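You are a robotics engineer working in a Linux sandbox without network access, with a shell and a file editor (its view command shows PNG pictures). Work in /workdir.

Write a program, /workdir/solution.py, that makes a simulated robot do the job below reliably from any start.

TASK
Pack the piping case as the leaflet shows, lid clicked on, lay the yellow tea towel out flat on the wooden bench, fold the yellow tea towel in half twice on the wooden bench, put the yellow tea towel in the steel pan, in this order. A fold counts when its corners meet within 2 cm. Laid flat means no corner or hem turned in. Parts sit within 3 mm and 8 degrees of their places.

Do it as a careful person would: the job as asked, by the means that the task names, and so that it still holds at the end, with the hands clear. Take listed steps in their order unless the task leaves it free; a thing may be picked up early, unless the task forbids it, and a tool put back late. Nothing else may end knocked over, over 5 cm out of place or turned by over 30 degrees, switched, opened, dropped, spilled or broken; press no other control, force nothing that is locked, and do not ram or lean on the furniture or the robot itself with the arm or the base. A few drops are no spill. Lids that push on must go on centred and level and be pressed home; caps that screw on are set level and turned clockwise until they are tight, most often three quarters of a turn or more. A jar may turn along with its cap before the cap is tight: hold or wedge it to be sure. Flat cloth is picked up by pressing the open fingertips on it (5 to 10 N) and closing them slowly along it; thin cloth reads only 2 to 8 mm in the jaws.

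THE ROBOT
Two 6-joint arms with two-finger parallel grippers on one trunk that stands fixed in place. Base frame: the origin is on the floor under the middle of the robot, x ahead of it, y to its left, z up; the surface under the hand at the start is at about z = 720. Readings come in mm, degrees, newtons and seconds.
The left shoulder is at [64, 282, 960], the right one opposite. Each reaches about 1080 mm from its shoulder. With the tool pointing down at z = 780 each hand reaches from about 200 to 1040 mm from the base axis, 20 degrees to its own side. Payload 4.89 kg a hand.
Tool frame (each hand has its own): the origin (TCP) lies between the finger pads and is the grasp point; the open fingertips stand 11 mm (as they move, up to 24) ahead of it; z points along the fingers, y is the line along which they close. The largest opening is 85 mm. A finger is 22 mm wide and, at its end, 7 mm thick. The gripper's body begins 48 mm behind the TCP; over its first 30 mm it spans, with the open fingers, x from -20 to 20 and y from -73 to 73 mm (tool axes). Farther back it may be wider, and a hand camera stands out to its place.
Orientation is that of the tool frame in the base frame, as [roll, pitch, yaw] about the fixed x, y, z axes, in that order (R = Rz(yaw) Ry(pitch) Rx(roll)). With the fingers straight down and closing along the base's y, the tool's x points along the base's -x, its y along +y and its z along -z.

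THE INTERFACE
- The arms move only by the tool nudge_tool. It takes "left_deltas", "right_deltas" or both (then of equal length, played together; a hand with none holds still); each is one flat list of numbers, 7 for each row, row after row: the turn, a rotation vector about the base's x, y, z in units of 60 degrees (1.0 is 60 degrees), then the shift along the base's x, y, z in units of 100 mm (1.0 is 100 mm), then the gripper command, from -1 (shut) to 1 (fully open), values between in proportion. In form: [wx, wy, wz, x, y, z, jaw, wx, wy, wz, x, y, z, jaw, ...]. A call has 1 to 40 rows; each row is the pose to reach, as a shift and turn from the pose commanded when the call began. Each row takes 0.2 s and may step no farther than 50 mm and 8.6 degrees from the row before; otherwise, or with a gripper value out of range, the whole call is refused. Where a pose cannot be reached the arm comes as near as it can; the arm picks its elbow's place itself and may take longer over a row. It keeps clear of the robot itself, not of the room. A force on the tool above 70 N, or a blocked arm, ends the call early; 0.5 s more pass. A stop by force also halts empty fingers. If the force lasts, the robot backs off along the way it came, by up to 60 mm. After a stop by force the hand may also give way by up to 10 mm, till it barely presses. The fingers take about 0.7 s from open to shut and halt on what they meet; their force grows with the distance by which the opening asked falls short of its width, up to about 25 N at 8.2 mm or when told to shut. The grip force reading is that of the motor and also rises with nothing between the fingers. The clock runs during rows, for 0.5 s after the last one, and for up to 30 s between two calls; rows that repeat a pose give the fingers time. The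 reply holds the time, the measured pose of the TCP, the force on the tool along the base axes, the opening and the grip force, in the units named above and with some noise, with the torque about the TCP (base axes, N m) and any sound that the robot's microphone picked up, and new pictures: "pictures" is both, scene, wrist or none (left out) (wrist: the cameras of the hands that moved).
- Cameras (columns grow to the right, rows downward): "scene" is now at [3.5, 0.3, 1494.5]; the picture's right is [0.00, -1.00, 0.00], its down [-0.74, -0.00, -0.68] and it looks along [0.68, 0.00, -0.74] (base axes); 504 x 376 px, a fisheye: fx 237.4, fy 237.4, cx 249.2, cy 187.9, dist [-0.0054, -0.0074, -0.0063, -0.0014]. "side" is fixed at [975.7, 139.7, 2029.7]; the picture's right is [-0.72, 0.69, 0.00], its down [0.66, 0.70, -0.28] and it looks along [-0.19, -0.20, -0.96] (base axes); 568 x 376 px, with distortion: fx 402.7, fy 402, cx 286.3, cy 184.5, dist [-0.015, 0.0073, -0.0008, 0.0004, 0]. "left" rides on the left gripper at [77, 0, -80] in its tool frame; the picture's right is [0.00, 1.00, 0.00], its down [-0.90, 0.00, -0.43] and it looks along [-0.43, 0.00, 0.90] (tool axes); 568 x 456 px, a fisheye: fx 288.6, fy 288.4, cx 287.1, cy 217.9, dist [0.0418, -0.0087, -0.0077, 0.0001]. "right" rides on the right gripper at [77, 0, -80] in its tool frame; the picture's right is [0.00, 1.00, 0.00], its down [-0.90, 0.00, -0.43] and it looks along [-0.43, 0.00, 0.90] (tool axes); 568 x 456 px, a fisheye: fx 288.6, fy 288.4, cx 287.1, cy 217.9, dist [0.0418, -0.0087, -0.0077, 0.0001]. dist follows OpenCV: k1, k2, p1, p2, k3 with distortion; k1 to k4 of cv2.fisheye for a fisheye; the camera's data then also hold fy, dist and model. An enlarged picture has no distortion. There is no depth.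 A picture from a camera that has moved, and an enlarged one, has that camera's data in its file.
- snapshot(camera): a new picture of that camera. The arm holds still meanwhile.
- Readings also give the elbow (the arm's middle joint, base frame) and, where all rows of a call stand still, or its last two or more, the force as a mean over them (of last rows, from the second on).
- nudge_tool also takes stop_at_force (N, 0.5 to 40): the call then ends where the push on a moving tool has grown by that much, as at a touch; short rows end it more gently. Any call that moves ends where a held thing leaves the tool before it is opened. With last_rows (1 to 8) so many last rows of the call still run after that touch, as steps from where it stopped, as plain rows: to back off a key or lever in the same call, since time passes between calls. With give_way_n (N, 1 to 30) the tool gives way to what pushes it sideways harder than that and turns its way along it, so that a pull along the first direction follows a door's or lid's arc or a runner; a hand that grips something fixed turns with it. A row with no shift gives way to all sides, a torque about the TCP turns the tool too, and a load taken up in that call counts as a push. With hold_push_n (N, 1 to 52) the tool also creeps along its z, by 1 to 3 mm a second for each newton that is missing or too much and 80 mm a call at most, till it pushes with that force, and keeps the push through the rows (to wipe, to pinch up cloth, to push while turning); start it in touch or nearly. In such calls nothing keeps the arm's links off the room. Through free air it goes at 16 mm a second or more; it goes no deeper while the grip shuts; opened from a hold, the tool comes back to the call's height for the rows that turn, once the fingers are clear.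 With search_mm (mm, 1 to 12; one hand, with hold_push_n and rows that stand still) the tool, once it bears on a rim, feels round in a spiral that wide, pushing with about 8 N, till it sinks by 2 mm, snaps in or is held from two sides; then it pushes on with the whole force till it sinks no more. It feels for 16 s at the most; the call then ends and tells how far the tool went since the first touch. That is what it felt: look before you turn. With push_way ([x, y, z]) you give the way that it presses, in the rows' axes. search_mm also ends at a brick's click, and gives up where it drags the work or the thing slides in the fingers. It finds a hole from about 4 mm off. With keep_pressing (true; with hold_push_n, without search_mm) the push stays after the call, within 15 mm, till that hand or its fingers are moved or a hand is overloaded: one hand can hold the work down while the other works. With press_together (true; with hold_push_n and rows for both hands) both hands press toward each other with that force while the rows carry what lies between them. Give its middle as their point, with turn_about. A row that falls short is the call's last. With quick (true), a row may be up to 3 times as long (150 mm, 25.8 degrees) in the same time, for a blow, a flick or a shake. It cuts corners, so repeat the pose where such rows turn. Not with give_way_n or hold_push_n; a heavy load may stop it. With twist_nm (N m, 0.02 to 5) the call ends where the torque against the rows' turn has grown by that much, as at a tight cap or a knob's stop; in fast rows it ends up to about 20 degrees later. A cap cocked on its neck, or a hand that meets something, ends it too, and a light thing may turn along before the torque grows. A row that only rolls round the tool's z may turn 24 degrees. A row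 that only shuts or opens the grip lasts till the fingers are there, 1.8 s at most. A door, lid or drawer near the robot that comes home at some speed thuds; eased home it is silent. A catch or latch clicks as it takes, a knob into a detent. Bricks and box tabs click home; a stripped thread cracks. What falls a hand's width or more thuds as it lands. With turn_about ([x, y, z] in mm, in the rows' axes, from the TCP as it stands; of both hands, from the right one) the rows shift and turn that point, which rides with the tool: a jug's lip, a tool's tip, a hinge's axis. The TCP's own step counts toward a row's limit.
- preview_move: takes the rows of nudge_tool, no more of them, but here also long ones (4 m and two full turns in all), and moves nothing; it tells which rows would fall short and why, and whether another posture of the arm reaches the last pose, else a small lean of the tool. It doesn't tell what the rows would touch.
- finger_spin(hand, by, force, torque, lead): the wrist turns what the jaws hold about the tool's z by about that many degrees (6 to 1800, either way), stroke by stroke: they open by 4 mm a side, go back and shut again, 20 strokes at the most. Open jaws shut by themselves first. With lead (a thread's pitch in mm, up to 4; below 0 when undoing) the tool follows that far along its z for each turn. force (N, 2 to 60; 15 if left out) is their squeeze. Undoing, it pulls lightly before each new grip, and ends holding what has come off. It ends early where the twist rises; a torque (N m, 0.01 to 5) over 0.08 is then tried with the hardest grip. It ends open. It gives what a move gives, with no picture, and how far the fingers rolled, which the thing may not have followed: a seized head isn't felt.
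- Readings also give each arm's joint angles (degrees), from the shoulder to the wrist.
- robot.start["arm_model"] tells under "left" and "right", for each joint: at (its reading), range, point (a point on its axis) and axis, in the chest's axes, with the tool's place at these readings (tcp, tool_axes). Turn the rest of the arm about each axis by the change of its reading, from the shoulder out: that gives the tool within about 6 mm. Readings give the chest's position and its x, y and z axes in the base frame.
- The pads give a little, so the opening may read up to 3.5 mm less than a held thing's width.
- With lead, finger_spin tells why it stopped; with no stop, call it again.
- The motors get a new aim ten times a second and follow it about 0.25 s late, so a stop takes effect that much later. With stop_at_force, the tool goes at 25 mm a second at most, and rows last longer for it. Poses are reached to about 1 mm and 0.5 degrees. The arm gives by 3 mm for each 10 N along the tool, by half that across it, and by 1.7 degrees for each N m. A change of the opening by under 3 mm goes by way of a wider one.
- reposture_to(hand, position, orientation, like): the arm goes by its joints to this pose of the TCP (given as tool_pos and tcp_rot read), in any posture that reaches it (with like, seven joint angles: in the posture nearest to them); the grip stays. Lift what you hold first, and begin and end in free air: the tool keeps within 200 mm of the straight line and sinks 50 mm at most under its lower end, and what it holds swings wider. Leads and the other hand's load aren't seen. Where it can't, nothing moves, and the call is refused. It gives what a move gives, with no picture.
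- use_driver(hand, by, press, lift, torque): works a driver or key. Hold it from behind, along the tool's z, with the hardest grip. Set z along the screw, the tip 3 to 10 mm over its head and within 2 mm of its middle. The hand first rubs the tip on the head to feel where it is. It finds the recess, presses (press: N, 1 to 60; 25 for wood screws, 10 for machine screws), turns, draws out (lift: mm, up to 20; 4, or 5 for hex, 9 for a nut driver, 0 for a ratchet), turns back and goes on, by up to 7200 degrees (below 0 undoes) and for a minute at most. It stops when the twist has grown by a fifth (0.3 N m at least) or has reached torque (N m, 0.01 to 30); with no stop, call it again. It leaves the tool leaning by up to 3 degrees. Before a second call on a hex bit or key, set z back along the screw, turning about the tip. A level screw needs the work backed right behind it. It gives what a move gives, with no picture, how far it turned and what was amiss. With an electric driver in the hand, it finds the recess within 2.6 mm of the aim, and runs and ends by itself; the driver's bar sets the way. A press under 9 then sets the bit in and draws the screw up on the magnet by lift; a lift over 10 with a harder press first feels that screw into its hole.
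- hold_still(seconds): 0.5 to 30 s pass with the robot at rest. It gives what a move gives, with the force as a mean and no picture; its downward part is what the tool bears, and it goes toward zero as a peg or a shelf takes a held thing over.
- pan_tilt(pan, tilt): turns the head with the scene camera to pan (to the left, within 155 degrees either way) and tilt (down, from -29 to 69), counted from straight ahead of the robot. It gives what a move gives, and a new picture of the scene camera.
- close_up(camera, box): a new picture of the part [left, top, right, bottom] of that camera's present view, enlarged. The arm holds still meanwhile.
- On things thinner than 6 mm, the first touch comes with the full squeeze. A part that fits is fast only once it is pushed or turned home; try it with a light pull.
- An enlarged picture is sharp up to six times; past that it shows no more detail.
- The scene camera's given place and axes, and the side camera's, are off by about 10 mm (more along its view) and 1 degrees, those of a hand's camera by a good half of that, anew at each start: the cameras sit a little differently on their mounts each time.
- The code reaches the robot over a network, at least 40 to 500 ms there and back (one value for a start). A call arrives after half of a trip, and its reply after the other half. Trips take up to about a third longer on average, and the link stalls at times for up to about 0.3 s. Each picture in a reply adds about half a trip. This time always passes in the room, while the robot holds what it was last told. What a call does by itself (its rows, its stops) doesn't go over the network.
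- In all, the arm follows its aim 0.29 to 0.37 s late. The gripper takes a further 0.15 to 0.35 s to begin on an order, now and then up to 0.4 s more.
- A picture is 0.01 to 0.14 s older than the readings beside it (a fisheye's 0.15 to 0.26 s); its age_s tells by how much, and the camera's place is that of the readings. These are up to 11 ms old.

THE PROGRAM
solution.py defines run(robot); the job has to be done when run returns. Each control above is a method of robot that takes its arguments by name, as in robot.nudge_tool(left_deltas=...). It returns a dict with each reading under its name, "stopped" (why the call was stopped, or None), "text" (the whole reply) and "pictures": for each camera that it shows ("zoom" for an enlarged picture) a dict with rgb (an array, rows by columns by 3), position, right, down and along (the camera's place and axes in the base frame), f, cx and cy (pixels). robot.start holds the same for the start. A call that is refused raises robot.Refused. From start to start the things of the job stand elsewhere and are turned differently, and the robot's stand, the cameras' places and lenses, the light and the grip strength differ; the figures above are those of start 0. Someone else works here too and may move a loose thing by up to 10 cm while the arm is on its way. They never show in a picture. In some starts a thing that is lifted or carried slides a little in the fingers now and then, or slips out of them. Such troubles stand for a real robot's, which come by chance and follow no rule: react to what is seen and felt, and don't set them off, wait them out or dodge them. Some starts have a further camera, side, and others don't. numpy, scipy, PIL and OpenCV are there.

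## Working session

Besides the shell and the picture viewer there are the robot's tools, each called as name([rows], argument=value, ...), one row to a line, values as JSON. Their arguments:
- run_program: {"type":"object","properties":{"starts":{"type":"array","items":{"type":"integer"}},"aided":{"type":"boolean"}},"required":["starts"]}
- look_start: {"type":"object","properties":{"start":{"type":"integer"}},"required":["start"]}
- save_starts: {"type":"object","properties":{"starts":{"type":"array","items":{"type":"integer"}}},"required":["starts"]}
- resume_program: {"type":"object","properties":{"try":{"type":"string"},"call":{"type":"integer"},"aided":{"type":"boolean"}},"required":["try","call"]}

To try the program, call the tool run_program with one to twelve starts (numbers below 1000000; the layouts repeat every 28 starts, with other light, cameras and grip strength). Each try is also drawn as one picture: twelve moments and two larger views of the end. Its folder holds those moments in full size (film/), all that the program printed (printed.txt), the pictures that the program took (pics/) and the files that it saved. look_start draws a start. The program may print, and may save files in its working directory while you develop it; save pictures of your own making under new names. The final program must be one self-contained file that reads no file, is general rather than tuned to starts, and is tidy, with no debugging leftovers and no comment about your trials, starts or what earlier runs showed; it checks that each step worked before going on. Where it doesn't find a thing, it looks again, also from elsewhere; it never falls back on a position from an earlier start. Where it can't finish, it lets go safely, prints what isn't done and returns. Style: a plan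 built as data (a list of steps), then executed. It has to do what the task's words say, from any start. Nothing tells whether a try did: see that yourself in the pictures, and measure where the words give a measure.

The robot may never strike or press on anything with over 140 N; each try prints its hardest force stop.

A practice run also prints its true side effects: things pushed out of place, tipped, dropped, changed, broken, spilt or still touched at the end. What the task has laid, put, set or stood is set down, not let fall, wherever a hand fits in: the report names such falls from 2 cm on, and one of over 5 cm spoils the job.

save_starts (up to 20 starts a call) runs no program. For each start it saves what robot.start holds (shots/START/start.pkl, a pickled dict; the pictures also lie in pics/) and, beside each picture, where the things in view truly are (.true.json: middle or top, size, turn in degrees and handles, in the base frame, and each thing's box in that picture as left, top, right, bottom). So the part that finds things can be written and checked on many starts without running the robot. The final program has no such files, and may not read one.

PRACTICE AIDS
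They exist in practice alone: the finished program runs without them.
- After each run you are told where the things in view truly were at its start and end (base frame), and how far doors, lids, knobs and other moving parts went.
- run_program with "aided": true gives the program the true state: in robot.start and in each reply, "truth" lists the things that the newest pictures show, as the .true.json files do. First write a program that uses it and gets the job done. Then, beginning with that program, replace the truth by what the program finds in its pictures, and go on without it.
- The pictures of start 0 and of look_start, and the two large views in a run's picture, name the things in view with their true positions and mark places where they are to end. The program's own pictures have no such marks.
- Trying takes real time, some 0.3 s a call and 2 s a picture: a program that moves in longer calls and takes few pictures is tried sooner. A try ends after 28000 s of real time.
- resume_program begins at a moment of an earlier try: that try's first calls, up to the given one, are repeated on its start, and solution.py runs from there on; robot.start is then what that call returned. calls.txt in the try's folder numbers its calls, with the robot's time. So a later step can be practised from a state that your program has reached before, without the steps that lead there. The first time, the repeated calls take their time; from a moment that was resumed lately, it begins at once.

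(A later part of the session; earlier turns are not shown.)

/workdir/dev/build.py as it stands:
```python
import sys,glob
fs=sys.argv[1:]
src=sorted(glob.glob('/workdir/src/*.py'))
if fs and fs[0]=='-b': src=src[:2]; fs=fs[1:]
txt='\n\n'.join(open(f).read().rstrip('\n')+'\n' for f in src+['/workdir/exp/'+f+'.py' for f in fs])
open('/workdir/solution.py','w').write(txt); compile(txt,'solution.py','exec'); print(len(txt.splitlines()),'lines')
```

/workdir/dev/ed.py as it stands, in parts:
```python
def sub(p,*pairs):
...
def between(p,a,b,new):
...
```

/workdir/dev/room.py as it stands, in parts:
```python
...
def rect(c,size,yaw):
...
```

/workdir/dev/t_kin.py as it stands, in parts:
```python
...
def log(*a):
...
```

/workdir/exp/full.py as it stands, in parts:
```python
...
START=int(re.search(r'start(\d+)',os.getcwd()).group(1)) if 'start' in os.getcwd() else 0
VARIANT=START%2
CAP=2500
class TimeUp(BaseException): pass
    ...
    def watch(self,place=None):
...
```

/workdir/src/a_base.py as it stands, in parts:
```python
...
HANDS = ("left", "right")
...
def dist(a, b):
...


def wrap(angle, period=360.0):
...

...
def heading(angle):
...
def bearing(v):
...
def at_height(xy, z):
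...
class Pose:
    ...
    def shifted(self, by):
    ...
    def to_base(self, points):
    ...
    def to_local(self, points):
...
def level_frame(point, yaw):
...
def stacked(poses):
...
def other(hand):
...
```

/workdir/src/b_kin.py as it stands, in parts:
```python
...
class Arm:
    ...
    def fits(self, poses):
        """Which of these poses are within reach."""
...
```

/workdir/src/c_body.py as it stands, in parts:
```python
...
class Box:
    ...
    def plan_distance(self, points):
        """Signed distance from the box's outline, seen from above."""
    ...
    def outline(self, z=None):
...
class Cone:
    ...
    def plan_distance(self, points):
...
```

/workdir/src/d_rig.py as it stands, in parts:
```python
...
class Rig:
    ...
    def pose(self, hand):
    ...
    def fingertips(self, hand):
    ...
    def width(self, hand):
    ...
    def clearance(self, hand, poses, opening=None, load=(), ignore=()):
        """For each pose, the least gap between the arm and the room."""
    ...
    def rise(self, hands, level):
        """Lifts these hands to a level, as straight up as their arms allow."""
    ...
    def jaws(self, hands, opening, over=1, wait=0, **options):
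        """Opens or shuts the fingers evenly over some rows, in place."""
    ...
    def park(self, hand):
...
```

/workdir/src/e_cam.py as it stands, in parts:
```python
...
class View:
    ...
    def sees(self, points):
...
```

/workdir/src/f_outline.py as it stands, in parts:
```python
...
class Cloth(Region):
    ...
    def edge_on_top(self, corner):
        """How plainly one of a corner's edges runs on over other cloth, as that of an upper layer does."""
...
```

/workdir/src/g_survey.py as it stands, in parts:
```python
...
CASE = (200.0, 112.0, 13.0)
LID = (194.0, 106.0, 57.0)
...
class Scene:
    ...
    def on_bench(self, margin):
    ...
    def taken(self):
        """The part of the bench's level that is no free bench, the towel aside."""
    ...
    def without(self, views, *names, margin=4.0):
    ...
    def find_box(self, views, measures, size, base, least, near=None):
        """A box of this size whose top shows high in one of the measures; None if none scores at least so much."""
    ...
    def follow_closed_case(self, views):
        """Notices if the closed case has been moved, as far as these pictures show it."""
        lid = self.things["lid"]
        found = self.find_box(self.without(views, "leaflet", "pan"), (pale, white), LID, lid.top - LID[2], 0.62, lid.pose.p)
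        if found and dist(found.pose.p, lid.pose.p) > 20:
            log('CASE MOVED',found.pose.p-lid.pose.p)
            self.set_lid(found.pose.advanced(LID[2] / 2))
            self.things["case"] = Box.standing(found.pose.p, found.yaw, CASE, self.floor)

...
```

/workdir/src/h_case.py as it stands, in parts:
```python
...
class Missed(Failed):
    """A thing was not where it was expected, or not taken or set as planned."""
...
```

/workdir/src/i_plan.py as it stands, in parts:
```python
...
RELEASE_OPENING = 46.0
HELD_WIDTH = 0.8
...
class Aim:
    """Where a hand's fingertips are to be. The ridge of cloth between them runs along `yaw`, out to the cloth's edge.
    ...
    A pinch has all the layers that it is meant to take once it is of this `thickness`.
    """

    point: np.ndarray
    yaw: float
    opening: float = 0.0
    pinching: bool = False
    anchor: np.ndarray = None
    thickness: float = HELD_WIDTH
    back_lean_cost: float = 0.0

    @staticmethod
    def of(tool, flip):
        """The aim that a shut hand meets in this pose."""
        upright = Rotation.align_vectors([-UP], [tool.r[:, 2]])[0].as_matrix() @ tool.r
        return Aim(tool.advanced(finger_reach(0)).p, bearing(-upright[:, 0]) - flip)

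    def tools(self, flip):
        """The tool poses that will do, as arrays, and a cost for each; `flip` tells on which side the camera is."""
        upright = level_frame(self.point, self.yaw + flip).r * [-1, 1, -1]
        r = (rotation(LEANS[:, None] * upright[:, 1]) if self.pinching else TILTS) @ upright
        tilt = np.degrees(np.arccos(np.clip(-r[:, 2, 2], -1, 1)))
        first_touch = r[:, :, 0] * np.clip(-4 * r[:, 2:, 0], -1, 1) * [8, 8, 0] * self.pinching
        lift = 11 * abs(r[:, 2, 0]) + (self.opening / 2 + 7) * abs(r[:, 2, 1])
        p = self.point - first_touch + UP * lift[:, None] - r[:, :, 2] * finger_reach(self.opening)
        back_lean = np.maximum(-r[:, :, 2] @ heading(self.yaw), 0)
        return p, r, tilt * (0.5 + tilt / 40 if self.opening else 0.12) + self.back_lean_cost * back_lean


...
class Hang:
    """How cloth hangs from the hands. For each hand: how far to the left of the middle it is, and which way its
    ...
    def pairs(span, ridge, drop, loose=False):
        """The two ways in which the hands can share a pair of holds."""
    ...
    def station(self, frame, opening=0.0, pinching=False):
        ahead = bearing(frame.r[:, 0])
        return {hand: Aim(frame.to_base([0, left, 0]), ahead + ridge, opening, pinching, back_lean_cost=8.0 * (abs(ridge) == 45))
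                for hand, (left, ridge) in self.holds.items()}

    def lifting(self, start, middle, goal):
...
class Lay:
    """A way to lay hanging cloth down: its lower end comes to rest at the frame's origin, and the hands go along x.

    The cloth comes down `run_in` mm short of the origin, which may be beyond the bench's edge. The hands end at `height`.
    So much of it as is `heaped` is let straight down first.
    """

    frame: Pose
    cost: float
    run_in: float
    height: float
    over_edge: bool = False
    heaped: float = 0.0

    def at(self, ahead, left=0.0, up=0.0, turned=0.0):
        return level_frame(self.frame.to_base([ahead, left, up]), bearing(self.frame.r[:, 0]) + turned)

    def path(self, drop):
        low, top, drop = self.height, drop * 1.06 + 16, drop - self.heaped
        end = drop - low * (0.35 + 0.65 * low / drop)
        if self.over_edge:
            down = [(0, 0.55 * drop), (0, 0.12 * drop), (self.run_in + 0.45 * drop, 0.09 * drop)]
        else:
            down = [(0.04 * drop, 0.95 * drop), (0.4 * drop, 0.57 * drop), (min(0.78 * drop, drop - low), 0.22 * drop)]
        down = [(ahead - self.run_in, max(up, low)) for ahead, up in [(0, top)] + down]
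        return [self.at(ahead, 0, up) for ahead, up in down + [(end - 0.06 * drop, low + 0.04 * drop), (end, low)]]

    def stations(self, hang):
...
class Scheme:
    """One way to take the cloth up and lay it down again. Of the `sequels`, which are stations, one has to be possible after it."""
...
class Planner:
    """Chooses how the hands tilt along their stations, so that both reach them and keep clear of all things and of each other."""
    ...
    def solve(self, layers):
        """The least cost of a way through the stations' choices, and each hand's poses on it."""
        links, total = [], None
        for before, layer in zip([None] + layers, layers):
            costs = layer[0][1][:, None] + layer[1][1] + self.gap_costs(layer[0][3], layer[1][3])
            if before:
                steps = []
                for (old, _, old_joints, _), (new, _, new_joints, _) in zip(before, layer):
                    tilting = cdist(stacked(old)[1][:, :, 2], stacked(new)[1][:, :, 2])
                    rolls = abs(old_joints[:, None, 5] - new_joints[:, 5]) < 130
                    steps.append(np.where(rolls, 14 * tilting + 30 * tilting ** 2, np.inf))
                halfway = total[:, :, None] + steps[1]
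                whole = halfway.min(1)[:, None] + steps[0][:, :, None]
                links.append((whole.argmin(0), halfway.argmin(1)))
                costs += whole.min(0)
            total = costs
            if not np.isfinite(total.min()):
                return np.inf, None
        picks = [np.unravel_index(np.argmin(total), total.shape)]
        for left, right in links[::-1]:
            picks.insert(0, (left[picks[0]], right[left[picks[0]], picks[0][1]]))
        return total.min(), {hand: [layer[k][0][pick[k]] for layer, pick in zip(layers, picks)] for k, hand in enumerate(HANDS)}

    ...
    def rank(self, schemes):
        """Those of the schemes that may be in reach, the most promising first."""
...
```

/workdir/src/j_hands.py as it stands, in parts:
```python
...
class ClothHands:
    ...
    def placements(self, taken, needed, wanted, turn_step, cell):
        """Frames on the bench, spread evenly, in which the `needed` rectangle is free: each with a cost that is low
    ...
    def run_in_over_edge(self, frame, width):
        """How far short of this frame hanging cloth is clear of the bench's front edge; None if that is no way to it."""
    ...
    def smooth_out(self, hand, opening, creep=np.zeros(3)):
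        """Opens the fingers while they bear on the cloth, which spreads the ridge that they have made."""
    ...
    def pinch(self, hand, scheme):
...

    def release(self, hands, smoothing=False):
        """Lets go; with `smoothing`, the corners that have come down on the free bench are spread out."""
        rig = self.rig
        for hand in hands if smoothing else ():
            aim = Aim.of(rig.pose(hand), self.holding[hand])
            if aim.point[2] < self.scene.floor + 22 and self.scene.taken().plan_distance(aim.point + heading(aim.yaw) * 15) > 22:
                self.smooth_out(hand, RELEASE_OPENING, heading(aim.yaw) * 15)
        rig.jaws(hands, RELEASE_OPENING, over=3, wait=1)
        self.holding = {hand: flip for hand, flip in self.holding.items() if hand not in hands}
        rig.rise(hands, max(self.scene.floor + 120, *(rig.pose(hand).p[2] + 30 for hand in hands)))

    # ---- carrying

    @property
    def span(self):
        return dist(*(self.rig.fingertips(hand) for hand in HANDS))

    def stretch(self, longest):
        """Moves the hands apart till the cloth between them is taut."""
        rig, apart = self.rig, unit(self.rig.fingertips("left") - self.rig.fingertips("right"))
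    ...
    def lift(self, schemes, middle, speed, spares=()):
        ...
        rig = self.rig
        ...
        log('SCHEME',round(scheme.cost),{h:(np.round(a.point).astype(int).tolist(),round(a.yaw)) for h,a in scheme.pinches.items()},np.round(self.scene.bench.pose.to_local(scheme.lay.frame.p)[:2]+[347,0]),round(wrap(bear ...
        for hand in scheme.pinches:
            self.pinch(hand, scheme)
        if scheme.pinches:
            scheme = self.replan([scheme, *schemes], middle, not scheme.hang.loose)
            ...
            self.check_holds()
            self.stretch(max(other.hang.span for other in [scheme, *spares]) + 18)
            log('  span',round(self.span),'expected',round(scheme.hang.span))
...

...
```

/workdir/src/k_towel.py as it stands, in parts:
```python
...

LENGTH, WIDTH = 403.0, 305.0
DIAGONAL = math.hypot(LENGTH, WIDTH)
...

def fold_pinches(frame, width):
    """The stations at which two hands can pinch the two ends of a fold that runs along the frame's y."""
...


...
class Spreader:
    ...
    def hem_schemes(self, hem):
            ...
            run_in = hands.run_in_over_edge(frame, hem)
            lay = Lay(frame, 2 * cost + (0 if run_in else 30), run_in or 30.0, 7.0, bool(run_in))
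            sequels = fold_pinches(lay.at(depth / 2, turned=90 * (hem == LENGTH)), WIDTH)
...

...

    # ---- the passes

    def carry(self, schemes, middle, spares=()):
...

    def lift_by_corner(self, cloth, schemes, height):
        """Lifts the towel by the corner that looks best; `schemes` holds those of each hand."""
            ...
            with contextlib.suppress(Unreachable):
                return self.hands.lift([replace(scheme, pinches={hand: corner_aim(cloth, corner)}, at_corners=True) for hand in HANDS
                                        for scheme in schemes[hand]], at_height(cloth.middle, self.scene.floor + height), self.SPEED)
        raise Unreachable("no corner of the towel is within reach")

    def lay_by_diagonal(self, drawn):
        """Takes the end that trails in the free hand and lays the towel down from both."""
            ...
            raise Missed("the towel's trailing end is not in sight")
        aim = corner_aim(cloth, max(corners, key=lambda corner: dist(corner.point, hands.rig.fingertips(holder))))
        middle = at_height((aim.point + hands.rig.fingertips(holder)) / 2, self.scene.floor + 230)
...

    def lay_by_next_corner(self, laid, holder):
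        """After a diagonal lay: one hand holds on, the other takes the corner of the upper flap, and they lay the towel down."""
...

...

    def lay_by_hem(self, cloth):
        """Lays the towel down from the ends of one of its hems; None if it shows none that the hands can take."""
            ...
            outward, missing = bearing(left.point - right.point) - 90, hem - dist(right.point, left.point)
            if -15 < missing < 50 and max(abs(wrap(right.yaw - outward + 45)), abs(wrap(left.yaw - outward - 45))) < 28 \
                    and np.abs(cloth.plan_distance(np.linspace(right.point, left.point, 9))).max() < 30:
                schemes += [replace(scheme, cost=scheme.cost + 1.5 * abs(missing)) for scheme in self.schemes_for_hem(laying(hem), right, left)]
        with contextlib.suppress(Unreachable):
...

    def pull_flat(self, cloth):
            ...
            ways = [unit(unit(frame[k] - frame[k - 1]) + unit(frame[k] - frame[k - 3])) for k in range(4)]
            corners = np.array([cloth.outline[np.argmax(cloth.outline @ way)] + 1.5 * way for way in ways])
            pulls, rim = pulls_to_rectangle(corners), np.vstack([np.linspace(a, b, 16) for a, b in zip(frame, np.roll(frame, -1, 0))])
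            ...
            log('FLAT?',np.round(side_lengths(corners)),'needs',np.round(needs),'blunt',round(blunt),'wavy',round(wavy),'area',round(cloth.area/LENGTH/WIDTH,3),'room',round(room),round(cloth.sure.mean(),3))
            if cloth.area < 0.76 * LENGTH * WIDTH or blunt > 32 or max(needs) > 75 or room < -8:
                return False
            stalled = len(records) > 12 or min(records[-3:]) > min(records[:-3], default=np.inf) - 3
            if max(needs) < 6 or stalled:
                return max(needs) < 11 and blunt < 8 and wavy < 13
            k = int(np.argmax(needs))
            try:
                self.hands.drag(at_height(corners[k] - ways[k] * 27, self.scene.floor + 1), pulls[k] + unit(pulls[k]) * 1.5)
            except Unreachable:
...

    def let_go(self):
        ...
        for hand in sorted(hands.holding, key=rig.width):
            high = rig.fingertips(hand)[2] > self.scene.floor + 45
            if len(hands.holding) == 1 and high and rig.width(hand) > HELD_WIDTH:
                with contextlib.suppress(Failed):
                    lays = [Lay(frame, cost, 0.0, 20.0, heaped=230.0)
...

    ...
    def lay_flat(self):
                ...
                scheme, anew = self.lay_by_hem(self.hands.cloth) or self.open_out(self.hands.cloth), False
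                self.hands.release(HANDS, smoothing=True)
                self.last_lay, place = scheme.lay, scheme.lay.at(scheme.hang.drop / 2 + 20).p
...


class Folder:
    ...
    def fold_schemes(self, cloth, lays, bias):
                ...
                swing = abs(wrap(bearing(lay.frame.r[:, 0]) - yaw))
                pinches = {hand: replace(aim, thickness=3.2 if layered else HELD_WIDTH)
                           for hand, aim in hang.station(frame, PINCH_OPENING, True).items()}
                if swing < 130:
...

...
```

```bash
cd /workdir; cat dev/t_kin.py; cat dev/watch.py; cat src/f_fit.py | head -70
```

```text
"""offline kinematic test of the towel pipeline with ideal cloth: python dev/t_kin.py N..."""
import sys
VERB='-v' in sys.argv
OUT=[]
VARIANT=int('-B' in sys.argv)
def log(*a):
    OUT.append(' '.join(map(str,a)))
    if VERB: print(*a)
exec(open('/workdir/dev/lib.py').read())
np.set_printoptions(suppress=True,linewidth=200,precision=1)
class KinRobot:
    def __init__(s,n):
        s.start=start(n); s.r=dict(s.start); s.time=0; s.rig=None; s.mingap=999; s.minclear=999
    def nudge_tool(s,pictures=None,**kw):
        rig=s.rig; r=dict(s.r); tr={}
        for h in HANDS:
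            if h+'_deltas' not in kw: continue
            D=np.reshape(kw[h+'_deltas'],(-1,7)); P=rig.pose(h)
            st=np.diff(np.vstack([np.zeros(7),D]),axis=0)
            assert np.linalg.norm(st[:,3:6],axis=1).max()<=.5001 and max(np.linalg.norm(turn_between(rotation(a*60),rotation(b*60))) for a,b in zip(np.vstack([np.zeros(3),D[:-1,:3]]),D[:,:3]))<=8.6,('step',st)
            tr[h]=[Pose(P.p+d[3:6]*100,rotation(d[:3]*60)@P.r) for d in D]
            if 'stop_at_force' in kw:
                if len([k for k in kw if 'deltas' in k])==2: pass
                else: tr[h]=[q for q in tr[h] if q.advanced(finger_reach(rig.opening[h])).p[2]-11*abs(q.r[2,0])>720] or [P]
        if len(tr)==2 and 'stop_at_force' in kw:
            ok=[k for k in range(len(tr['left'])) if dist(tr['left'][k].advanced(24).p,tr['right'][k].advanced(24).p)<=s.span] or [0]
            tr={h:tr[h][:ok[-1]+1] for h in tr}
        for h in tr:
            J,f,_=rig.arms[h].solve(*stacked(tr[h])); a=rig.arms[h]
            if not ((J>=a.low-[3,3,9,4,8,3])&(J<=a.high+[3,3,9,4,8,3])).all(): log('!! unreachable row',h,np.round(J[~f][0]))
            c=rig.clearance(h,tr[h],ignore=('bench','towel')).min(); s.minclear=min(s.minclear,c)
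            Q=tr[h][-1]; w=(np.reshape(kw[h+'_deltas'],(-1,7))[-1,6]+1)*42.5
            r[h+'_tool_pos']=Q.p.tolist(); r[h+'_tcp_rot']=Rotation.from_matrix(Q.r).as_euler('xyz',degrees=True).tolist(); r[h+'_gripper_width']=max(w,7.); r[h+'_finger_force']=25.
        s.mingap=min(s.mingap,rig.arm_gap(tr).min()); s.time+=.2*len(next(iter(tr.values())))+.8
        r['stopped']=None; r['text']=''; s.r=r; return r
def mkscene(n):
    rb=KinRobot(n); rig=Rig(rb); rb.rig=rig; sc=Scene(rig); T=truth(n); B=T['wooden bench']; yaw=B['yaw']-90; yaw=wrap(yaw,180) if abs(wrap(yaw,180))<44 else 45
    sc.bench=Box.standing(B['top'],yaw,BENCH,719); F=level_frame(at_height(B['top'],720)-heading(yaw)*347.5,yaw)
    t=T['piping case']; sc.things['case']=Box.standing(t['centre'],t['yaw'],CASE,720); sc.set_lid(level_frame(at_height(t['centre'],783),t['yaw']))
    t=T['towel pan']; b=Box.standing(t['top'],t['yaw'],PAN,720); sc.things['pan']=Tray(b.pose,b.size)
    sc.things['board']=Box.standing(F.to_base([314,335,0]),yaw,BOARD,720)
    foot=level_frame(F.to_base([448,70,0]),yaw); face=foot.r@turn([0,1,0],27); sl=265/math.cos(math.radians(27))
    sc.things['leaflet']=Box(Pose(foot.p+face@[10,0,sl/2],face),np.array([20.,480,sl])); sc.things["leaflet's back"]=Box.standing(foot.to_base([158,0,0]),yaw,(70,480,265),720)
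    for nm,sd in (('fl',1),('fr',-1)): sc.things[nm]=Box.standing(sc.bench.pose.to_base([0,sd*1005,0]),yaw,(855,800,50),720)
    for h in HANDS:
        Q=rig.resting_pose(h); rb.r[h+'_tool_pos']=Q.p.tolist(); rb.r[h+'_tcp_rot']=Rotation.from_matrix(Q.r).as_euler('xyz',degrees=True).tolist()
    rig.reading=rb.r
    return rb,rig,sc,T
def mkcloth(sc,polys):
    sh=sc.area(2.0); sh.frame.p[2]=722; m=np.zeros(sh.shape,np.uint8)
    for P in polys: cv2.fillPoly(m,[np.int32(sh.to_pixels(np.array(P))*16)],1,shift=4)
    sc.things['towel']=Cloth(sh,m>0,np.ones(sh.shape,bool),[]); return sc.things['towel']
Cloth.roughness=lambda *a:1.0
Cloth.edge_on_top=lambda s,c:0.006*((c.point[1]>s.middle[1])==('-L' in sys.argv))
def trial(n):
    rb,rig,sc,T=mkscene(n); H=ClothHands(rig,sc); sp=Spreader(H); fo=Folder(H); state={}
    t=T['yellow tea towel']; c=at_height(t['centre'],722); A=at_height(t['own_corners'][3],722); fr=level_frame(A,bearing(c-A))
    state['polys']=[c+circle(95),fr.to_base([(0,0,0),(90,90,0),(90,-90,0)])]; mkcloth(sc,state['polys'])
    rig.look=lambda cam:'view'; sc.find_towel=lambda v:mkcloth(sc,state['polys']); sc.find_pan=lambda v:True
    H.displacement=lambda *a:np.zeros(3)
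    ost=H.stretch
    def stretch(l): rb.span=429 if l>440 else (329 if H.span>290 else 231); ost(l)
    H.stretch=stretch; olay=H.lay
    def lay(s,speed):
        olay(s,speed); F=s.lay.frame; d=s.hang.drop
        rect=lambda a,b,w:F.to_base([(a,-w/2,0),(b,-w/2,0),(b,w/2,0),(a,w/2,0)])
        if d>450: P=[F.to_base([(0,0,0),(70,70,0),(350,90,0),(350,-90,0),(70,-70,0)])]
        elif d>350: P=[rect(0,403 if s.lay.height<10 else 290,305)]
        elif d==268: P=[rect(0,305 if s.lay.height<10 else 220,403)]
        elif d==232: P=[F.to_base([(0,69*k,0),(225,240*k,0),(225,-230*k,0)]) for k in (1,-1)]
        elif len(s.hang.holds)==2: P=[rect(0,d+1,305 if d>180 else 200)]
        else: P=[sc.things['pan'].pose.to_base([(-75,-100,0),(75,-100,0),(75,100,0),(-75,100,0)])]
        state['polys']=P
    H.lay=lay; t0=time.time(); res='OK'
    try:
        for f in (sp.lay_flat,fo.fold_once,fo.fold_twice,fo.put_in_pan): log('==',f.__name__); f()
    except Failed as e: res=repr(e)+' in '+f.__name__
    except Exception:
        import traceback; res=traceback.format_exc()[-500:]
    return f'{n} {res} cpu{time.time()-t0:.0f} move{rb.time:.0f} gap{rb.mingap:.0f} clear{rb.minclear:.0f} costs {[l.split()[1] for l in OUT if l.startswith("SCHEME")]} {[l for l in OUT if l.startswith(("TROUBLE","!!"))][:2]}'
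for n in [int(a) for a in sys.argv[1:] if a.isdigit()]:
    OUT.clear(); print(trial(n),flush=True); open(f'/tmp/kin{n}.txt','w').write('\n'.join(OUT))
"""python dev/watch.py RUN:n,n,n ... : top-down views of the watch pictures at (or just before) these calls, with true corners"""
import sys
def log(*a): pass
exec(open('/workdir/dev/lib.py').read())
ims=[]; labs=[]
for arg in sys.argv[1:]:
    run,ns=arg.split(':'); rig=mkrig(run); S=list(shots(run))
    for n in map(int,ns.split(',')):
        d=[d for d in S if d['n']<=n][-1]; v=mkview(rig,d); t=d['truth'].get('yellow tea towel')
        c=np.mean(t['own_corners'],0) if t else v.on_level(v.centre,722)
        sh=Sheet(Pose(at_height(c,722),np.array([[0,-1,0],[-1,0,0],[0,0,-1.]])),(520,520),1.7)
        im,seen=v.flatten(sh); g=im.astype(np.float32); y=g[...,1]; hp=y-cv2.GaussianBlur(y,(0,0),9); im=np.clip(g*0.85+2.0*cv2.GaussianBlur(hp,(0,0),0.8)[...,None],0,255).astype(np.uint8)
        for k,q in enumerate(t['own_corners'] if t else []):
            p=tuple(int(x) for x in sh.to_pixels(v.cast(np.array(q),722))); cv2.circle(im,p,2,(255,0,0),-1); cv2.putText(im,str(k),(p[0]+3,p[1]-3),0,0.45,(0,0,255),1)
        ims.append(im); labs.append(f"{run[9:]} {d['n']} {t['lies_open'] if t else ''}")
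show(ims[:25],5,labs[:25])
# ---------------------------------------------------------------- finding shapes in pictures

def wood(view):
    return ramp(abs(view.hue - 31), 14, 10) * ramp(abs(view.saturation - 0.52), 0.34, 0.26) * ramp(view.brightness, 0.3, 0.45)


def pale(view):
    return ramp(view.saturation, 0.26, 0.18) * ramp(view.brightness, 0.5, 0.65)


def white(view):
    return ramp(view.saturation, 0.13, 0.07) * ramp(view.brightness, 0.5, 0.65)


def dark_grey(view):
    return ramp(view.saturation, 0.36, 0.26) * ramp(view.brightness, 0.75, 0.6)


def colourless(view):
    return ramp(view.saturation, 0.28, 0.18)


def merged(views, sheet, measure):
    """A measure of the pictures on the sheet, as their mean by how steeply each looks; and where any of them sees."""
    points, total, weights = sheet.points(), np.zeros(sheet.shape), np.full(sheet.shape, 1e-9)
    for view in views:
        values, seen = view.flatten(sheet, measure(view).astype(np.float32))
        away = view.pose.p - points
        weight = seen * away[..., 2] ** 2 / np.sum(away ** 2, -1) ** 2 * 1e5
        total, weights = total + values * weight, weights + weight
    return (total / weights).astype(np.float32), weights > 1e-6


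def patch(length, width, at=(0.0, 0.0)):
    return lambda x, y: (abs(x - at[0]) <= length / 2) & (abs(y - at[1]) <= width / 2)


def border(length, width, thickness):
    return lambda x, y: patch(length + 2 * thickness, width + 2 * thickness)(x, y) & ~patch(length, width)(x, y)


def match_stencil(views, area, measure, layers, radius, yaws, allowed=None):
    """Where on the area a shape fits best, as (x, y, yaw) and a score that is 1 for a perfect fit.

    Each layer holds a height, the part of the shape in which the measure is high, and the part in which it is low.
    """
    maps = []
    for z, _, _ in layers:
        values, seen = merged(views, Sheet(Pose(at_height(area.frame.p, z), area.frame.r), area.size, area.scale), measure)
        maps.append(((values - 0.5) * seen).astype(np.float32))
    steps = np.arange(-int(radius / area.scale), int(radius / area.scale) + 1) * area.scale
    offsets = np.dstack(np.meshgrid(steps, steps)) @ area.frame.r[:2, :2].T
    possible = True if allowed is None else allowed(area.points())
    best = (-np.inf, None)
    for yaw in yaws:
        x, y = np.moveaxis(offsets @ turn(UP, yaw)[:2, :2], -1, 0)
        score = 0.0
        for image, (_, high, low) in zip(maps, layers):
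            high, low = high(x, y), low(x, y)
            kernel = (high / high.sum() - low / low.sum()).astype(np.float32)
            score = score + cv2.filter2D(image, -1, kernel, borderType=cv2.BORDER_CONSTANT) / len(layers)
        row, column = np.unravel_index(np.argmax(np.where(possible, score, -1)), area.shape)
        if score[row, column] > best[0]:
            best = (float(score[row, column]), np.array([*area.to_base([column, row])[:2], yaw]))
    return best[1], best[0]


class Rim:
    """Evenly spaced points on the outline that a convex solid has in a view, cast on the solid's middle level."""
```

```bash
cd /workdir; sed -n '99,121p;286,296p' src/g_survey.py; sed -n '/class View/,/class Sheet/p' src/e_cam.py | grep -n "def \|\"\"\""; grep -c "CASE MOVED" runs/024_start*/log.txt | tr '\n' ' '; cat dev/kinall.sh
```

```text
    def without(self, views, *names, margin=4.0):
        solids = [self.things[name].corners(margin) for name in names if name in self.things]
        return [view.without(solids) for view in views]

    def find_box(self, views, measures, size, base, least, near=None):
        """A box of this size whose top shows high in one of the measures; None if none scores at least so much."""
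        def top(values):
            return [Box.standing(values, values[2], size, base).outline(base + height)]

        length, width, height = size
        layers = [(base + height, patch(length - 8, width - 8), border(length + 8, width + 8, 22))]
        area = self.area(4.0) if near is None else Sheet.around(near, (length + width + 200,) * 2, 4.0)
        place, score, measure = max(((*match_stencil(views, area, measure, layers, math.hypot(length, width) / 2 + 40, range(0, 180, 4),
                                                     self.on_bench(min(length, width) / 4)), measure) for measure in measures),
                                    key=lambda match: match[1])
        log('  box',size,round(score,2),measure.__name__)
        if score < least:
            return None
        place = fit_outline(views, top, place, np.array([15.0, 15.0, 4.0]), (14, 8, 5), 9.0, measure).values
        return Box.standing(place, place[2], size, base)

    # ---- the furniture

    def find_towel(self, views):
        sheet = self.area(2.0)
        sheet.frame.p[2] = self.floor + 2
        cloth = Cloth.find(self.without(views, "leaflet", "case", "lid"), sheet)
        if cloth:
            self.things["towel"] = cloth
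        return cloth

    # ---- the tips

    def measure_tip(self, views, colour, near, search, known=None):
2:    """A picture and its camera. `mount` is the camera's measured offset from where it is said to be."""
4:    def __init__(self, camera, picture, mount):
23:    def remount(self, mount):
26:    def _bent(self, angle):
29:    def project(self, points):
37:    def rays(self, pixels):
48:    def on_level(self, pixels, z):
52:    def cast(self, points, z):
53:        """Where the camera sees these points against the level z."""
57:    def sample(self, image, pixels, nearest=False, outside=0):
58:        """The image's values at any array of pixel places."""
65:    def sees(self, points):
68:    def flatten(self, sheet, image=None):
69:        """The picture as it would lie on the sheet, and where on the sheet it sees anything."""
74:    def box_around(self, points):
75:        """The square of pixels that holds these points, moved into the picture."""
82:    def hide(self, centres, radii):
83:        """Marks what lies behind these spheres as hidden."""
91:    def without(self, solids):
92:        """The same view with these convex solids, given by their corners, marked as hidden too."""
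102:    def hide_gripper(self, tool, opening, slack):
103:        """Marks what lies behind the camera's own gripper as hidden."""
114:    def _hide_hull(self, points):
119:def camera_pose(target, distance, yaw, slant=0.0, aim=14.0):
120:    """The tool pose from which its camera sees `target` that far away, `slant` degrees off straight down
121:    toward `yaw`, and `aim` degrees above the picture's middle, well clear of the fingers."""
runs/024_start56/log.txt:10 runs/024_start57/log.txt:2 runs/024_start59/log.txt:3 runs/024_start60/log.txt:0 runs/024_start61/log.txt:0 runs/024_start62/log.txt:0 runs/024_start64/log.txt:0 runs/024_start65/log.txt:0 runs/024_start66/log.txt:1 runs/024_start68/log.txt:1 runs/024_start69/log.txt:0 runs/024_start71/log.txt:0 #!/bin/bash
# usage: [OPT=-L] kinall.sh N...
export OMP_NUM_THREADS=1 OPENBLAS_NUM_THREADS=1
cd /workdir; printf '%s\n' "$@" | xargs -P2 -n1 python dev/t_kin.py $OPT 2>&1 | tr -d "'," | cut -c1-260 | sort -n
```

```bash
cd /workdir
cp -r src /tmp/src024
cat > /tmp/e1.py <<'E'
exec(open('/workdir/dev/ed.py').read())
P='/workdir/src/i_plan.py'
sub(P,'''    thickness: float = HELD_WIDTH
    back_lean_cost: float = 0.0
''','''    thickness: float = HELD_WIDTH
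''','''        back_lean = np.maximum(-r[:, :, 2] @ heading(self.yaw), 0)
        return p, r, tilt * (0.5 + tilt / 40 if self.opening else 0.12) + self.back_lean_cost * back_lean
''','''        return p, r, tilt * (0.5 + tilt / 40 if self.opening else 0.12)
''','''        return {hand: Aim(frame.to_base([0, left, 0]), ahead + ridge, opening, pinching, back_lean_cost=8.0 * (abs(ridge) == 45))
                for hand, (left, ridge) in self.holds.items()}
''','''        return {hand: Aim(frame.to_base([0, left, 0]), ahead + ridge, opening, pinching) for hand, (left, ridge) in self.holds.items()}
''','''    So much of it as is `heaped` is let straight down first.
''','''    So much of it as is `heaped` is let straight down first. A hem that leads is set down backwards, lest it be turned under.
''','''    heaped: float = 0.0

''','''    heaped: float = 0.0
    hem_leads: bool = False

''','''            down = [(0, 0.55 * drop), (0, 0.12 * drop), (self.run_in + 0.45 * drop, 0.09 * drop)]
''','''            meeting = (0.5 if self.hem_leads else 0.12) * drop
            down = [(0, (drop + meeting) / 2), (0, meeting), (self.run_in + 0.45 * drop, 0.1 * drop)]
''','''        return [self.at(ahead, 0, up) for ahead, up in down + [(end - 0.06 * drop, low + 0.04 * drop), (end, low)]]
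''','''        last = [(end - 3, low + 20), (end - 9, low)] if self.hem_leads else [(end - 0.06 * drop, low + 0.04 * drop), (end, low)]
        return [self.at(ahead, 0, up) for ahead, up in down + last]
''','''                    tilting = cdist(stacked(old)[1][:, :, 2], stacked(new)[1][:, :, 2])
                    rolls = abs(old_joints[:, None, 5] - new_joints[:, 5]) < 130
                    steps.append(np.where(rolls, 14 * tilting + 30 * tilting ** 2, np.inf))
''','''                    old, new = stacked(old)[1], stacked(new)[1]
                    tilting, buckling = cdist(old[:, :, 2], new[:, :, 2]), abs(old[:, None, 2, 0] - new[:, 2, 0])
                    rolls = abs(old_joints[:, None, 5] - new_joints[:, 5]) < 130
                    steps.append(np.where(rolls, 10 * tilting + 30 * tilting ** 2 + 20 * buckling, np.inf))
''')
P='/workdir/src/j_hands.py'
between(P,'    def release(self','    # ---- carrying','''    def release(self, hands, onward=None):
        """Lets go. With `onward`, the hands that have come down on the free bench smooth their corners out that way."""
        rig = self.rig
        for hand in () if onward is None else hands:
            aim = Aim.of(rig.pose(hand), self.holding[hand])
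            for creep in np.outer([1, 0.6, 0], onward * 36 + heading(aim.yaw) * 5) if aim.point[2] < self.scene.floor + 22 else ():
                ends = [rig.pose(hand).shifted(creep)]
                if self.scene.taken().plan_distance(aim.point + creep + onward * 26) > 0 and rig.arms[hand].fits(ends)[0] \\
                        and rig.clearance(hand, ends, RELEASE_OPENING, ignore=Planner.IGNORED)[0] > 4:
                    log('  SMOOTH',hand,round(np.linalg.norm(creep)))
                    self.smooth_out(hand, RELEASE_OPENING, creep)
                    break
        rig.jaws(hands, RELEASE_OPENING, over=3, wait=1)
        self.holding = {hand: flip for hand, flip in self.holding.items() if hand not in hands}
        rig.rise(hands, max(self.scene.floor + 120, *(rig.pose(hand).p[2] + 30 for hand in hands)))

''')
sub(P,'''        for hand in scheme.pinches:
            self.pinch(hand, scheme)
''','''        for hand in set(HANDS) - set(scheme.lifting):
            rig.park(hand)
        for hand in scheme.pinches:
            self.pinch(hand, scheme)
''','for other in [scheme, *spares]) + 18)','for option in [scheme, *spares]) + 22)','max(other.hang.span','max(option.hang.span')
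P='/workdir/src/k_towel.py'
between(P,'LENGTH, WIDTH =','def fold_pinches','''LENGTH, WIDTH = 410.0, 311.0
PINCH_OPENING = 48.0
HEM_INSET = 38.0
EDGE_INSET = 22.0
DIAGONAL_SPAN = math.hypot(LENGTH - HEM_INSET - EDGE_INSET, WIDTH - HEM_INSET - EDGE_INSET)
FIRST_END = {"left": -1, "right": 1}


def hem_hangs(hem):
    return Hang.pairs(hem - 2 * EDGE_INSET, 90, LENGTH + WIDTH - hem - HEM_INSET - 20, loose=True)


def corner_hang(hand):
    return Hang({hand: (0.0, 45.0 * FIRST_END[hand])}, math.hypot(LENGTH, WIDTH) - 46)


def hem_pinch(point, yaw, end):
    """The pinch that raises a ridge along a hem, at a corner that points toward `yaw` and is the hem's left (1) or right (-1) end."""
    ridge = yaw + 45 * end
    return Aim(level_frame(point, ridge).to_base([-EDGE_INSET, end * HEM_INSET, -1]), ridge, PINCH_OPENING, True)


def corner_aim(cloth, corner, end):
    """The same, as near to the corner as both fingertips are on the cloth."""
    for deeper in range(0, 41, 4):
        aim = hem_pinch(corner.point - heading(corner.yaw) * deeper, corner.yaw, end)
        if cloth.plan_distance(aim.point + np.outer([-1, 1], heading(aim.yaw + 90)) * (PINCH_OPENING / 2 + 3)).max() < -3:
            break
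    return aim


''')
between(P,'            lay = Lay(frame, 2 * cost','    # ---- the passes','''            lay = Lay(frame, 2 * cost + (0 if run_in else 30), run_in or 30.0, 7.0, bool(run_in), hem_leads=True)
            sequels = fold_pinches(lay.at(depth / 2, turned=90 * (hem == LENGTH)), WIDTH)
            schemes += [Scheme(0.0, {}, hang, lay, sequels) for hang in hem_hangs(hem)]
        surcharge = 400 if self.last_lay and self.last_lay.height > 10 else 130
        for frame, cost in hands.placements(self.taken, (-25, 0.65 * depth, hem - 30), (-25, 0.65 * depth, hem), 22.5, 70):
            run_in = hands.run_in_over_edge(frame, hem)
            lay = Lay(frame, cost + surcharge, run_in or 45.0, 20.0, bool(run_in), hem_leads=True)
            schemes += [Scheme(0.0, {}, hang, lay, []) for hang in hem_hangs(hem)]
        return hands.planner.rank(schemes)

    def schemes_for_hem(self, schemes, right, left, holder=None):
        """These schemes for the hem between two corners, or between a corner and the aim of a hand that holds on."""
        outward, found = bearing(left.point - right.point) - 90, []
        corners = {end: corner for end, corner in ((-1, right), (1, left)) if isinstance(corner, Corner)}
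        aims = {end: corner_aim(self.hands.cloth, corner, end) for end, corner in corners.items()}
        for scheme in schemes:
            pinches = {hand: aims[np.sign(side)] for hand, (side, _) in scheme.hang.holds.items() if np.sign(side) in aims}
            swing = abs(wrap(bearing(scheme.lay.frame.r[:, 0]) - outward))
            if swing < 125 and holder not in pinches:
                found.append(replace(scheme, cost=0.2 * swing + 30 * sum(corner.flaw for corner in corners.values()), pinches=pinches))
        return found

    def drawing_schemes(self, hand):
        """The ways to draw it out from one corner so that the other hand can take the corner that trails."""
        schemes, hang = [], corner_hang(hand)
        for frame, cost in self.hands.placements(self.taken, (-115, 190, 170), (-115, 330, 230), 30, 110):
            lay = Lay(frame, cost, 95.0, 130.0)
            trailing = hem_pinch(frame.p, bearing(-frame.r[:, 0]), FIRST_END[other(hand)])
            aslant = abs(wrap(bearing(frame.r[:, 0]) - self.scene.bench.yaw - (90 if hand == "left" else -90)))
            if aslant < 125:
                schemes.append(Scheme(0.25 * aslant, {}, hang, lay, [{**lay.stations(hang)[-1], other(hand): trailing}]))
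        return schemes

    def diagonal_schemes(self):
        """The ways to lay it from two opposite corners so that, with one of them still held, the other hand can take another."""
        schemes, (holder,), hang = [], self.hands.holding, Hang.pairs(DIAGONAL_SPAN, 45, 232.0, loose=True)[0]
        for frame, cost in self.hands.placements(self.taken, (-40, 130, 300), (-40, 200, 420), 15, 80):
            run_in, aslant = self.hands.run_in_over_edge(frame, 140), abs(wrap(bearing(frame.r[:, 0]) - self.scene.bench.yaw))
            for height in (45.0, 120.0) if aslant < 65 else ():
                lay = Lay(frame, cost + 0.15 * height + (0 if run_in else 40), run_in + 25 if run_in else 70.0, height, bool(run_in))
                apex = hem_pinch(lay.at(0, -70 * FIRST_END[holder]).p, bearing(-frame.r[:, 0]), -FIRST_END[holder])
                schemes.append(Scheme(0.0, {}, hang, lay, [{holder: lay.stations(hang)[-1][holder], other(holder): apex}]))
        return schemes

''')
sub(P,'pinches={hand: corner_aim(cloth, corner)}, at_corners=True) for hand in HANDS\n                                        for scheme in schemes[hand]], at_height',
'pinches={hand: corner_aim(cloth, corner, FIRST_END[hand])}, at_corners=True)\n                                        for hand in HANDS for scheme in schemes[hand]], at_height',
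'key=lambda corner: dist(corner.point, hands.rig.fingertips(holder))))','key=lambda corner: dist(corner.point, hands.rig.fingertips(holder))), FIRST_END[other(holder)])')
between(P,'    def lay_by_next_corner','    def lay_by_hem','''    def lay_by_next_corner(self, laid):
        """After a diagonal lay, with one hand holding on: the other takes the corner of the upper flap, and they lay the towel down."""
        hands, (holder,) = self.hands, self.hands.holding
        held, cloth = Aim.of(hands.rig.pose(holder), hands.holding[holder]), hands.watch(laid.lay.at(50).p)
        corners = [corner for corner in cloth.corners() if dist(corner.point, laid.lay.frame.p) < 190 and corner.flaw < 3
                   and heading(corner.yaw) @ laid.lay.frame.r[:, 0] < -0.4]
        log('NEXT',holder,[(np.round(laid.lay.frame.to_local(c.point)[:2]).astype(int).tolist(),round(c.flaw,1),round(dist(c.point,held.point)),round(1000*cloth.edge_on_top(c),1)) for c in corners])
        schemes = functools.cache(self.hem_schemes)
        for corner in sorted(corners, key=cloth.edge_on_top, reverse=True):
            likely, unlikely = sorted((WIDTH, LENGTH), key=lambda hem: abs(hem - 62 - dist(corner.point, held.point)))
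            with contextlib.suppress(Unreachable):
                return self.carry(self.schemes_for_hem(schemes(likely), *(corner, held)[::FIRST_END[holder]], holder),
                                  at_height((corner.point + held.point) / 2, self.scene.floor + 280), schemes(unlikely))
        return None

    def open_out(self, cloth):
        hands, drawn = self.hands, self.lift_by_corner(cloth, self.drawing_schemes, 300.0)
        hands.lay(drawn, self.SPEED)
        for shortfall in (12, 12, 30, 60):
            (first,) = hands.holding
            laid = self.lay_by_diagonal(drawn)
            opposite = laid.hang.span > DIAGONAL_SPAN - shortfall
            hands.release([other(first) if opposite else first])
            scheme = opposite and self.lay_by_next_corner(laid)
            if scheme:
                return scheme
            drawn = self.carry(self.drawing_schemes(*hands.holding), at_height(laid.lay.at(150).p, self.scene.floor + 330))
        raise Missed("the hands do not find the ends of a hem")

''')
sub(P,'cost=scheme.cost + 1.5 * abs(missing))','cost=scheme.cost + 3 * max(abs(missing) - 8, 0))','if -15 < missing < 50','if -15 < missing < 55',
'cloth.outline[np.argmax(cloth.outline @ way)] + 1.5 * way','cloth.outline[np.argmax(cloth.outline @ way)] + 5 * way',
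'''            if max(needs) < 6 or stalled:
                return max(needs) < 11 and blunt < 8 and wavy < 13
''','''            if max(needs) < 8 or stalled:
                return max(needs) < 14 and blunt < 14 and wavy < 16 and cloth.area > 0.955 * LENGTH * WIDTH
''','ways[k] * 27','ways[k] * 30','cloth.area < 0.76 * LENGTH','cloth.area < 0.74 * LENGTH',
'self.hands.release(HANDS, smoothing=True)','self.hands.release(HANDS, scheme.lay.frame.r[:, 0])',
'''            high = rig.fingertips(hand)[2] > self.scene.floor + 45
            if len(hands.holding) == 1 and high and rig.width(hand) > HELD_WIDTH:
''','''            down = rig.fingertips(hand)[2] < self.scene.floor + 50 and self.scene.on_bench(40)(rig.fingertips(hand))
            if len(hands.holding) == 1 and not down and rig.width(hand) > HELD_WIDTH:
''','''                pinches = {hand: replace(aim, thickness=3.2 if layered else HELD_WIDTH)
''','''                pinches = {hand: replace(aim, thickness=3.2) if layered and (aim.point - frame.p) @ self.hems_side > 0 else aim
''')
P='/workdir/src/g_survey.py'
sub(P,'''        lid = self.things["lid"]
        found = self.find_box(self.without(views, "leaflet", "pan"), (pale, white), LID, lid.top - LID[2], 0.62, lid.pose.p)
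        if found and dist(found.pose.p, lid.pose.p) > 20:
''','''        lid, views = self.things["lid"], self.without(views, "leaflet", "pan")
        found = self.find_box(views, (pale, white), LID, lid.top - LID[2], 0.62, lid.pose.p)
        if found and dist(found.pose.p, lid.pose.p) > 20 and all(
                any(view.sees(box.outline(lid.top)).all() for view in views) for box in (lid, found)):
''')
P='/workdir/dev/t_kin.py'
sub(P,"rb.span=429 if l>440 else (329 if H.span>290 else 231)","rb.span=432 if l>440 else (366 if H.span>300 else 267)",
"elif d>350: P=[rect(0,403 if s.lay.height<10 else 290,305)]","elif d>340: P=[rect(0,410 if s.lay.height<10 else 300,311)]",
"elif d==268: P=[rect(0,305 if s.lay.height<10 else 220,403)]","elif d==253: P=[rect(0,311 if s.lay.height<10 else 230,410)]",
"rect(0,d+1,305 if d>180 else 200)","rect(0,d+1,311 if d>180 else 205)")
E
python /tmp/e1.py && sed -n '/def outline/,/^$/p' src/a_base.py src/c_body.py; sed -i 's/^VARIANT=start%2/VARIANT=0/' exp/full.py; time dev/kinall.sh 0 1 2 3 4 5
```

```text
    def outline(self, z=None):
        signs = np.array([[1, 1, 1], [-1, 1, 1], [-1, -1, 1], [1, -1, 1]])
        corners = self.pose.to_base(signs * self.size / 2)
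        if z is not None:
            corners[:, 2] = z
        return corners

0 OK cpu22 move241 gap24 clear22 costs [48 50 126 29 108 10] []
1 OK cpu24 move234 gap32 clear8 costs [71 73 82 56 29 11] []
2 OK cpu21 move293 gap17 clear6 costs [112 228 302 156 160 122 9] []
3 OK cpu20 move234 gap21 clear22 costs [80 50 151 33 115 11] []
4 OK cpu18 move235 gap20 clear19 costs [34 53 179 43 123 16] []
5 OK cpu21 move243 gap24 clear5 costs [35 41 142 36 30 11] []
real	1m6.466s
user	1m59.075s
sys	0m4.573s
```

```bash
cd /workdir; sed -i 's/^VARIANT=START%2/VARIANT=0/; s/^CAP=2500/CAP=2300/' exp/full.py; python dev/build.py rec full; python -m pyflakes solution.py 2>&1 | head; (OPT= dev/kinall.sh $(seq 6 27) > /tmp/kinA.txt; OPT=-L dev/kinall.sh $(seq 0 27) > /tmp/kinL.txt) > /dev/null 2>&1 &
sleep 1
```

```text
2964 lines
python3.13: No module named pyflakes
```

```bash
cd /workdir; cat > dev/lint.py <<'E'
"""undefined / unused globals and unused methods in solution.py"""
import ast,builtins,dis,re,sys
src=open('/workdir/solution.py').read(); code=compile(src,'s','exec'); g={'__name__':'s'}; exec(code,g)
def walk(c):
    yield c
    for k in c.co_consts:
        if hasattr(k,'co_code'): yield from walk(k)
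for c in walk(code):
    for i in dis.get_instructions(c):
        if i.opname=='LOAD_GLOBAL' and i.argval not in g and not hasattr(builtins,i.argval): print('undefined',i.argval,c.co_name)
T=ast.parse(src)
for n in ast.walk(T):
    names=[n.name] if isinstance(n,(ast.FunctionDef,ast.ClassDef)) else [t.id for t in ast.walk(n) if isinstance(t,ast.Name) and isinstance(t.ctx,ast.Store) and t.id.isupper()] if isinstance(n,ast.Assign) else []
    for x in names:
        if len(re.findall(r'\b'+x+r'\b',src))<2 and not x.startswith('__'): print('unused',x)
E
python dev/lint.py; sleep 100; cat /tmp/kinA.txt
```

```text
unused START
unused box_around
```

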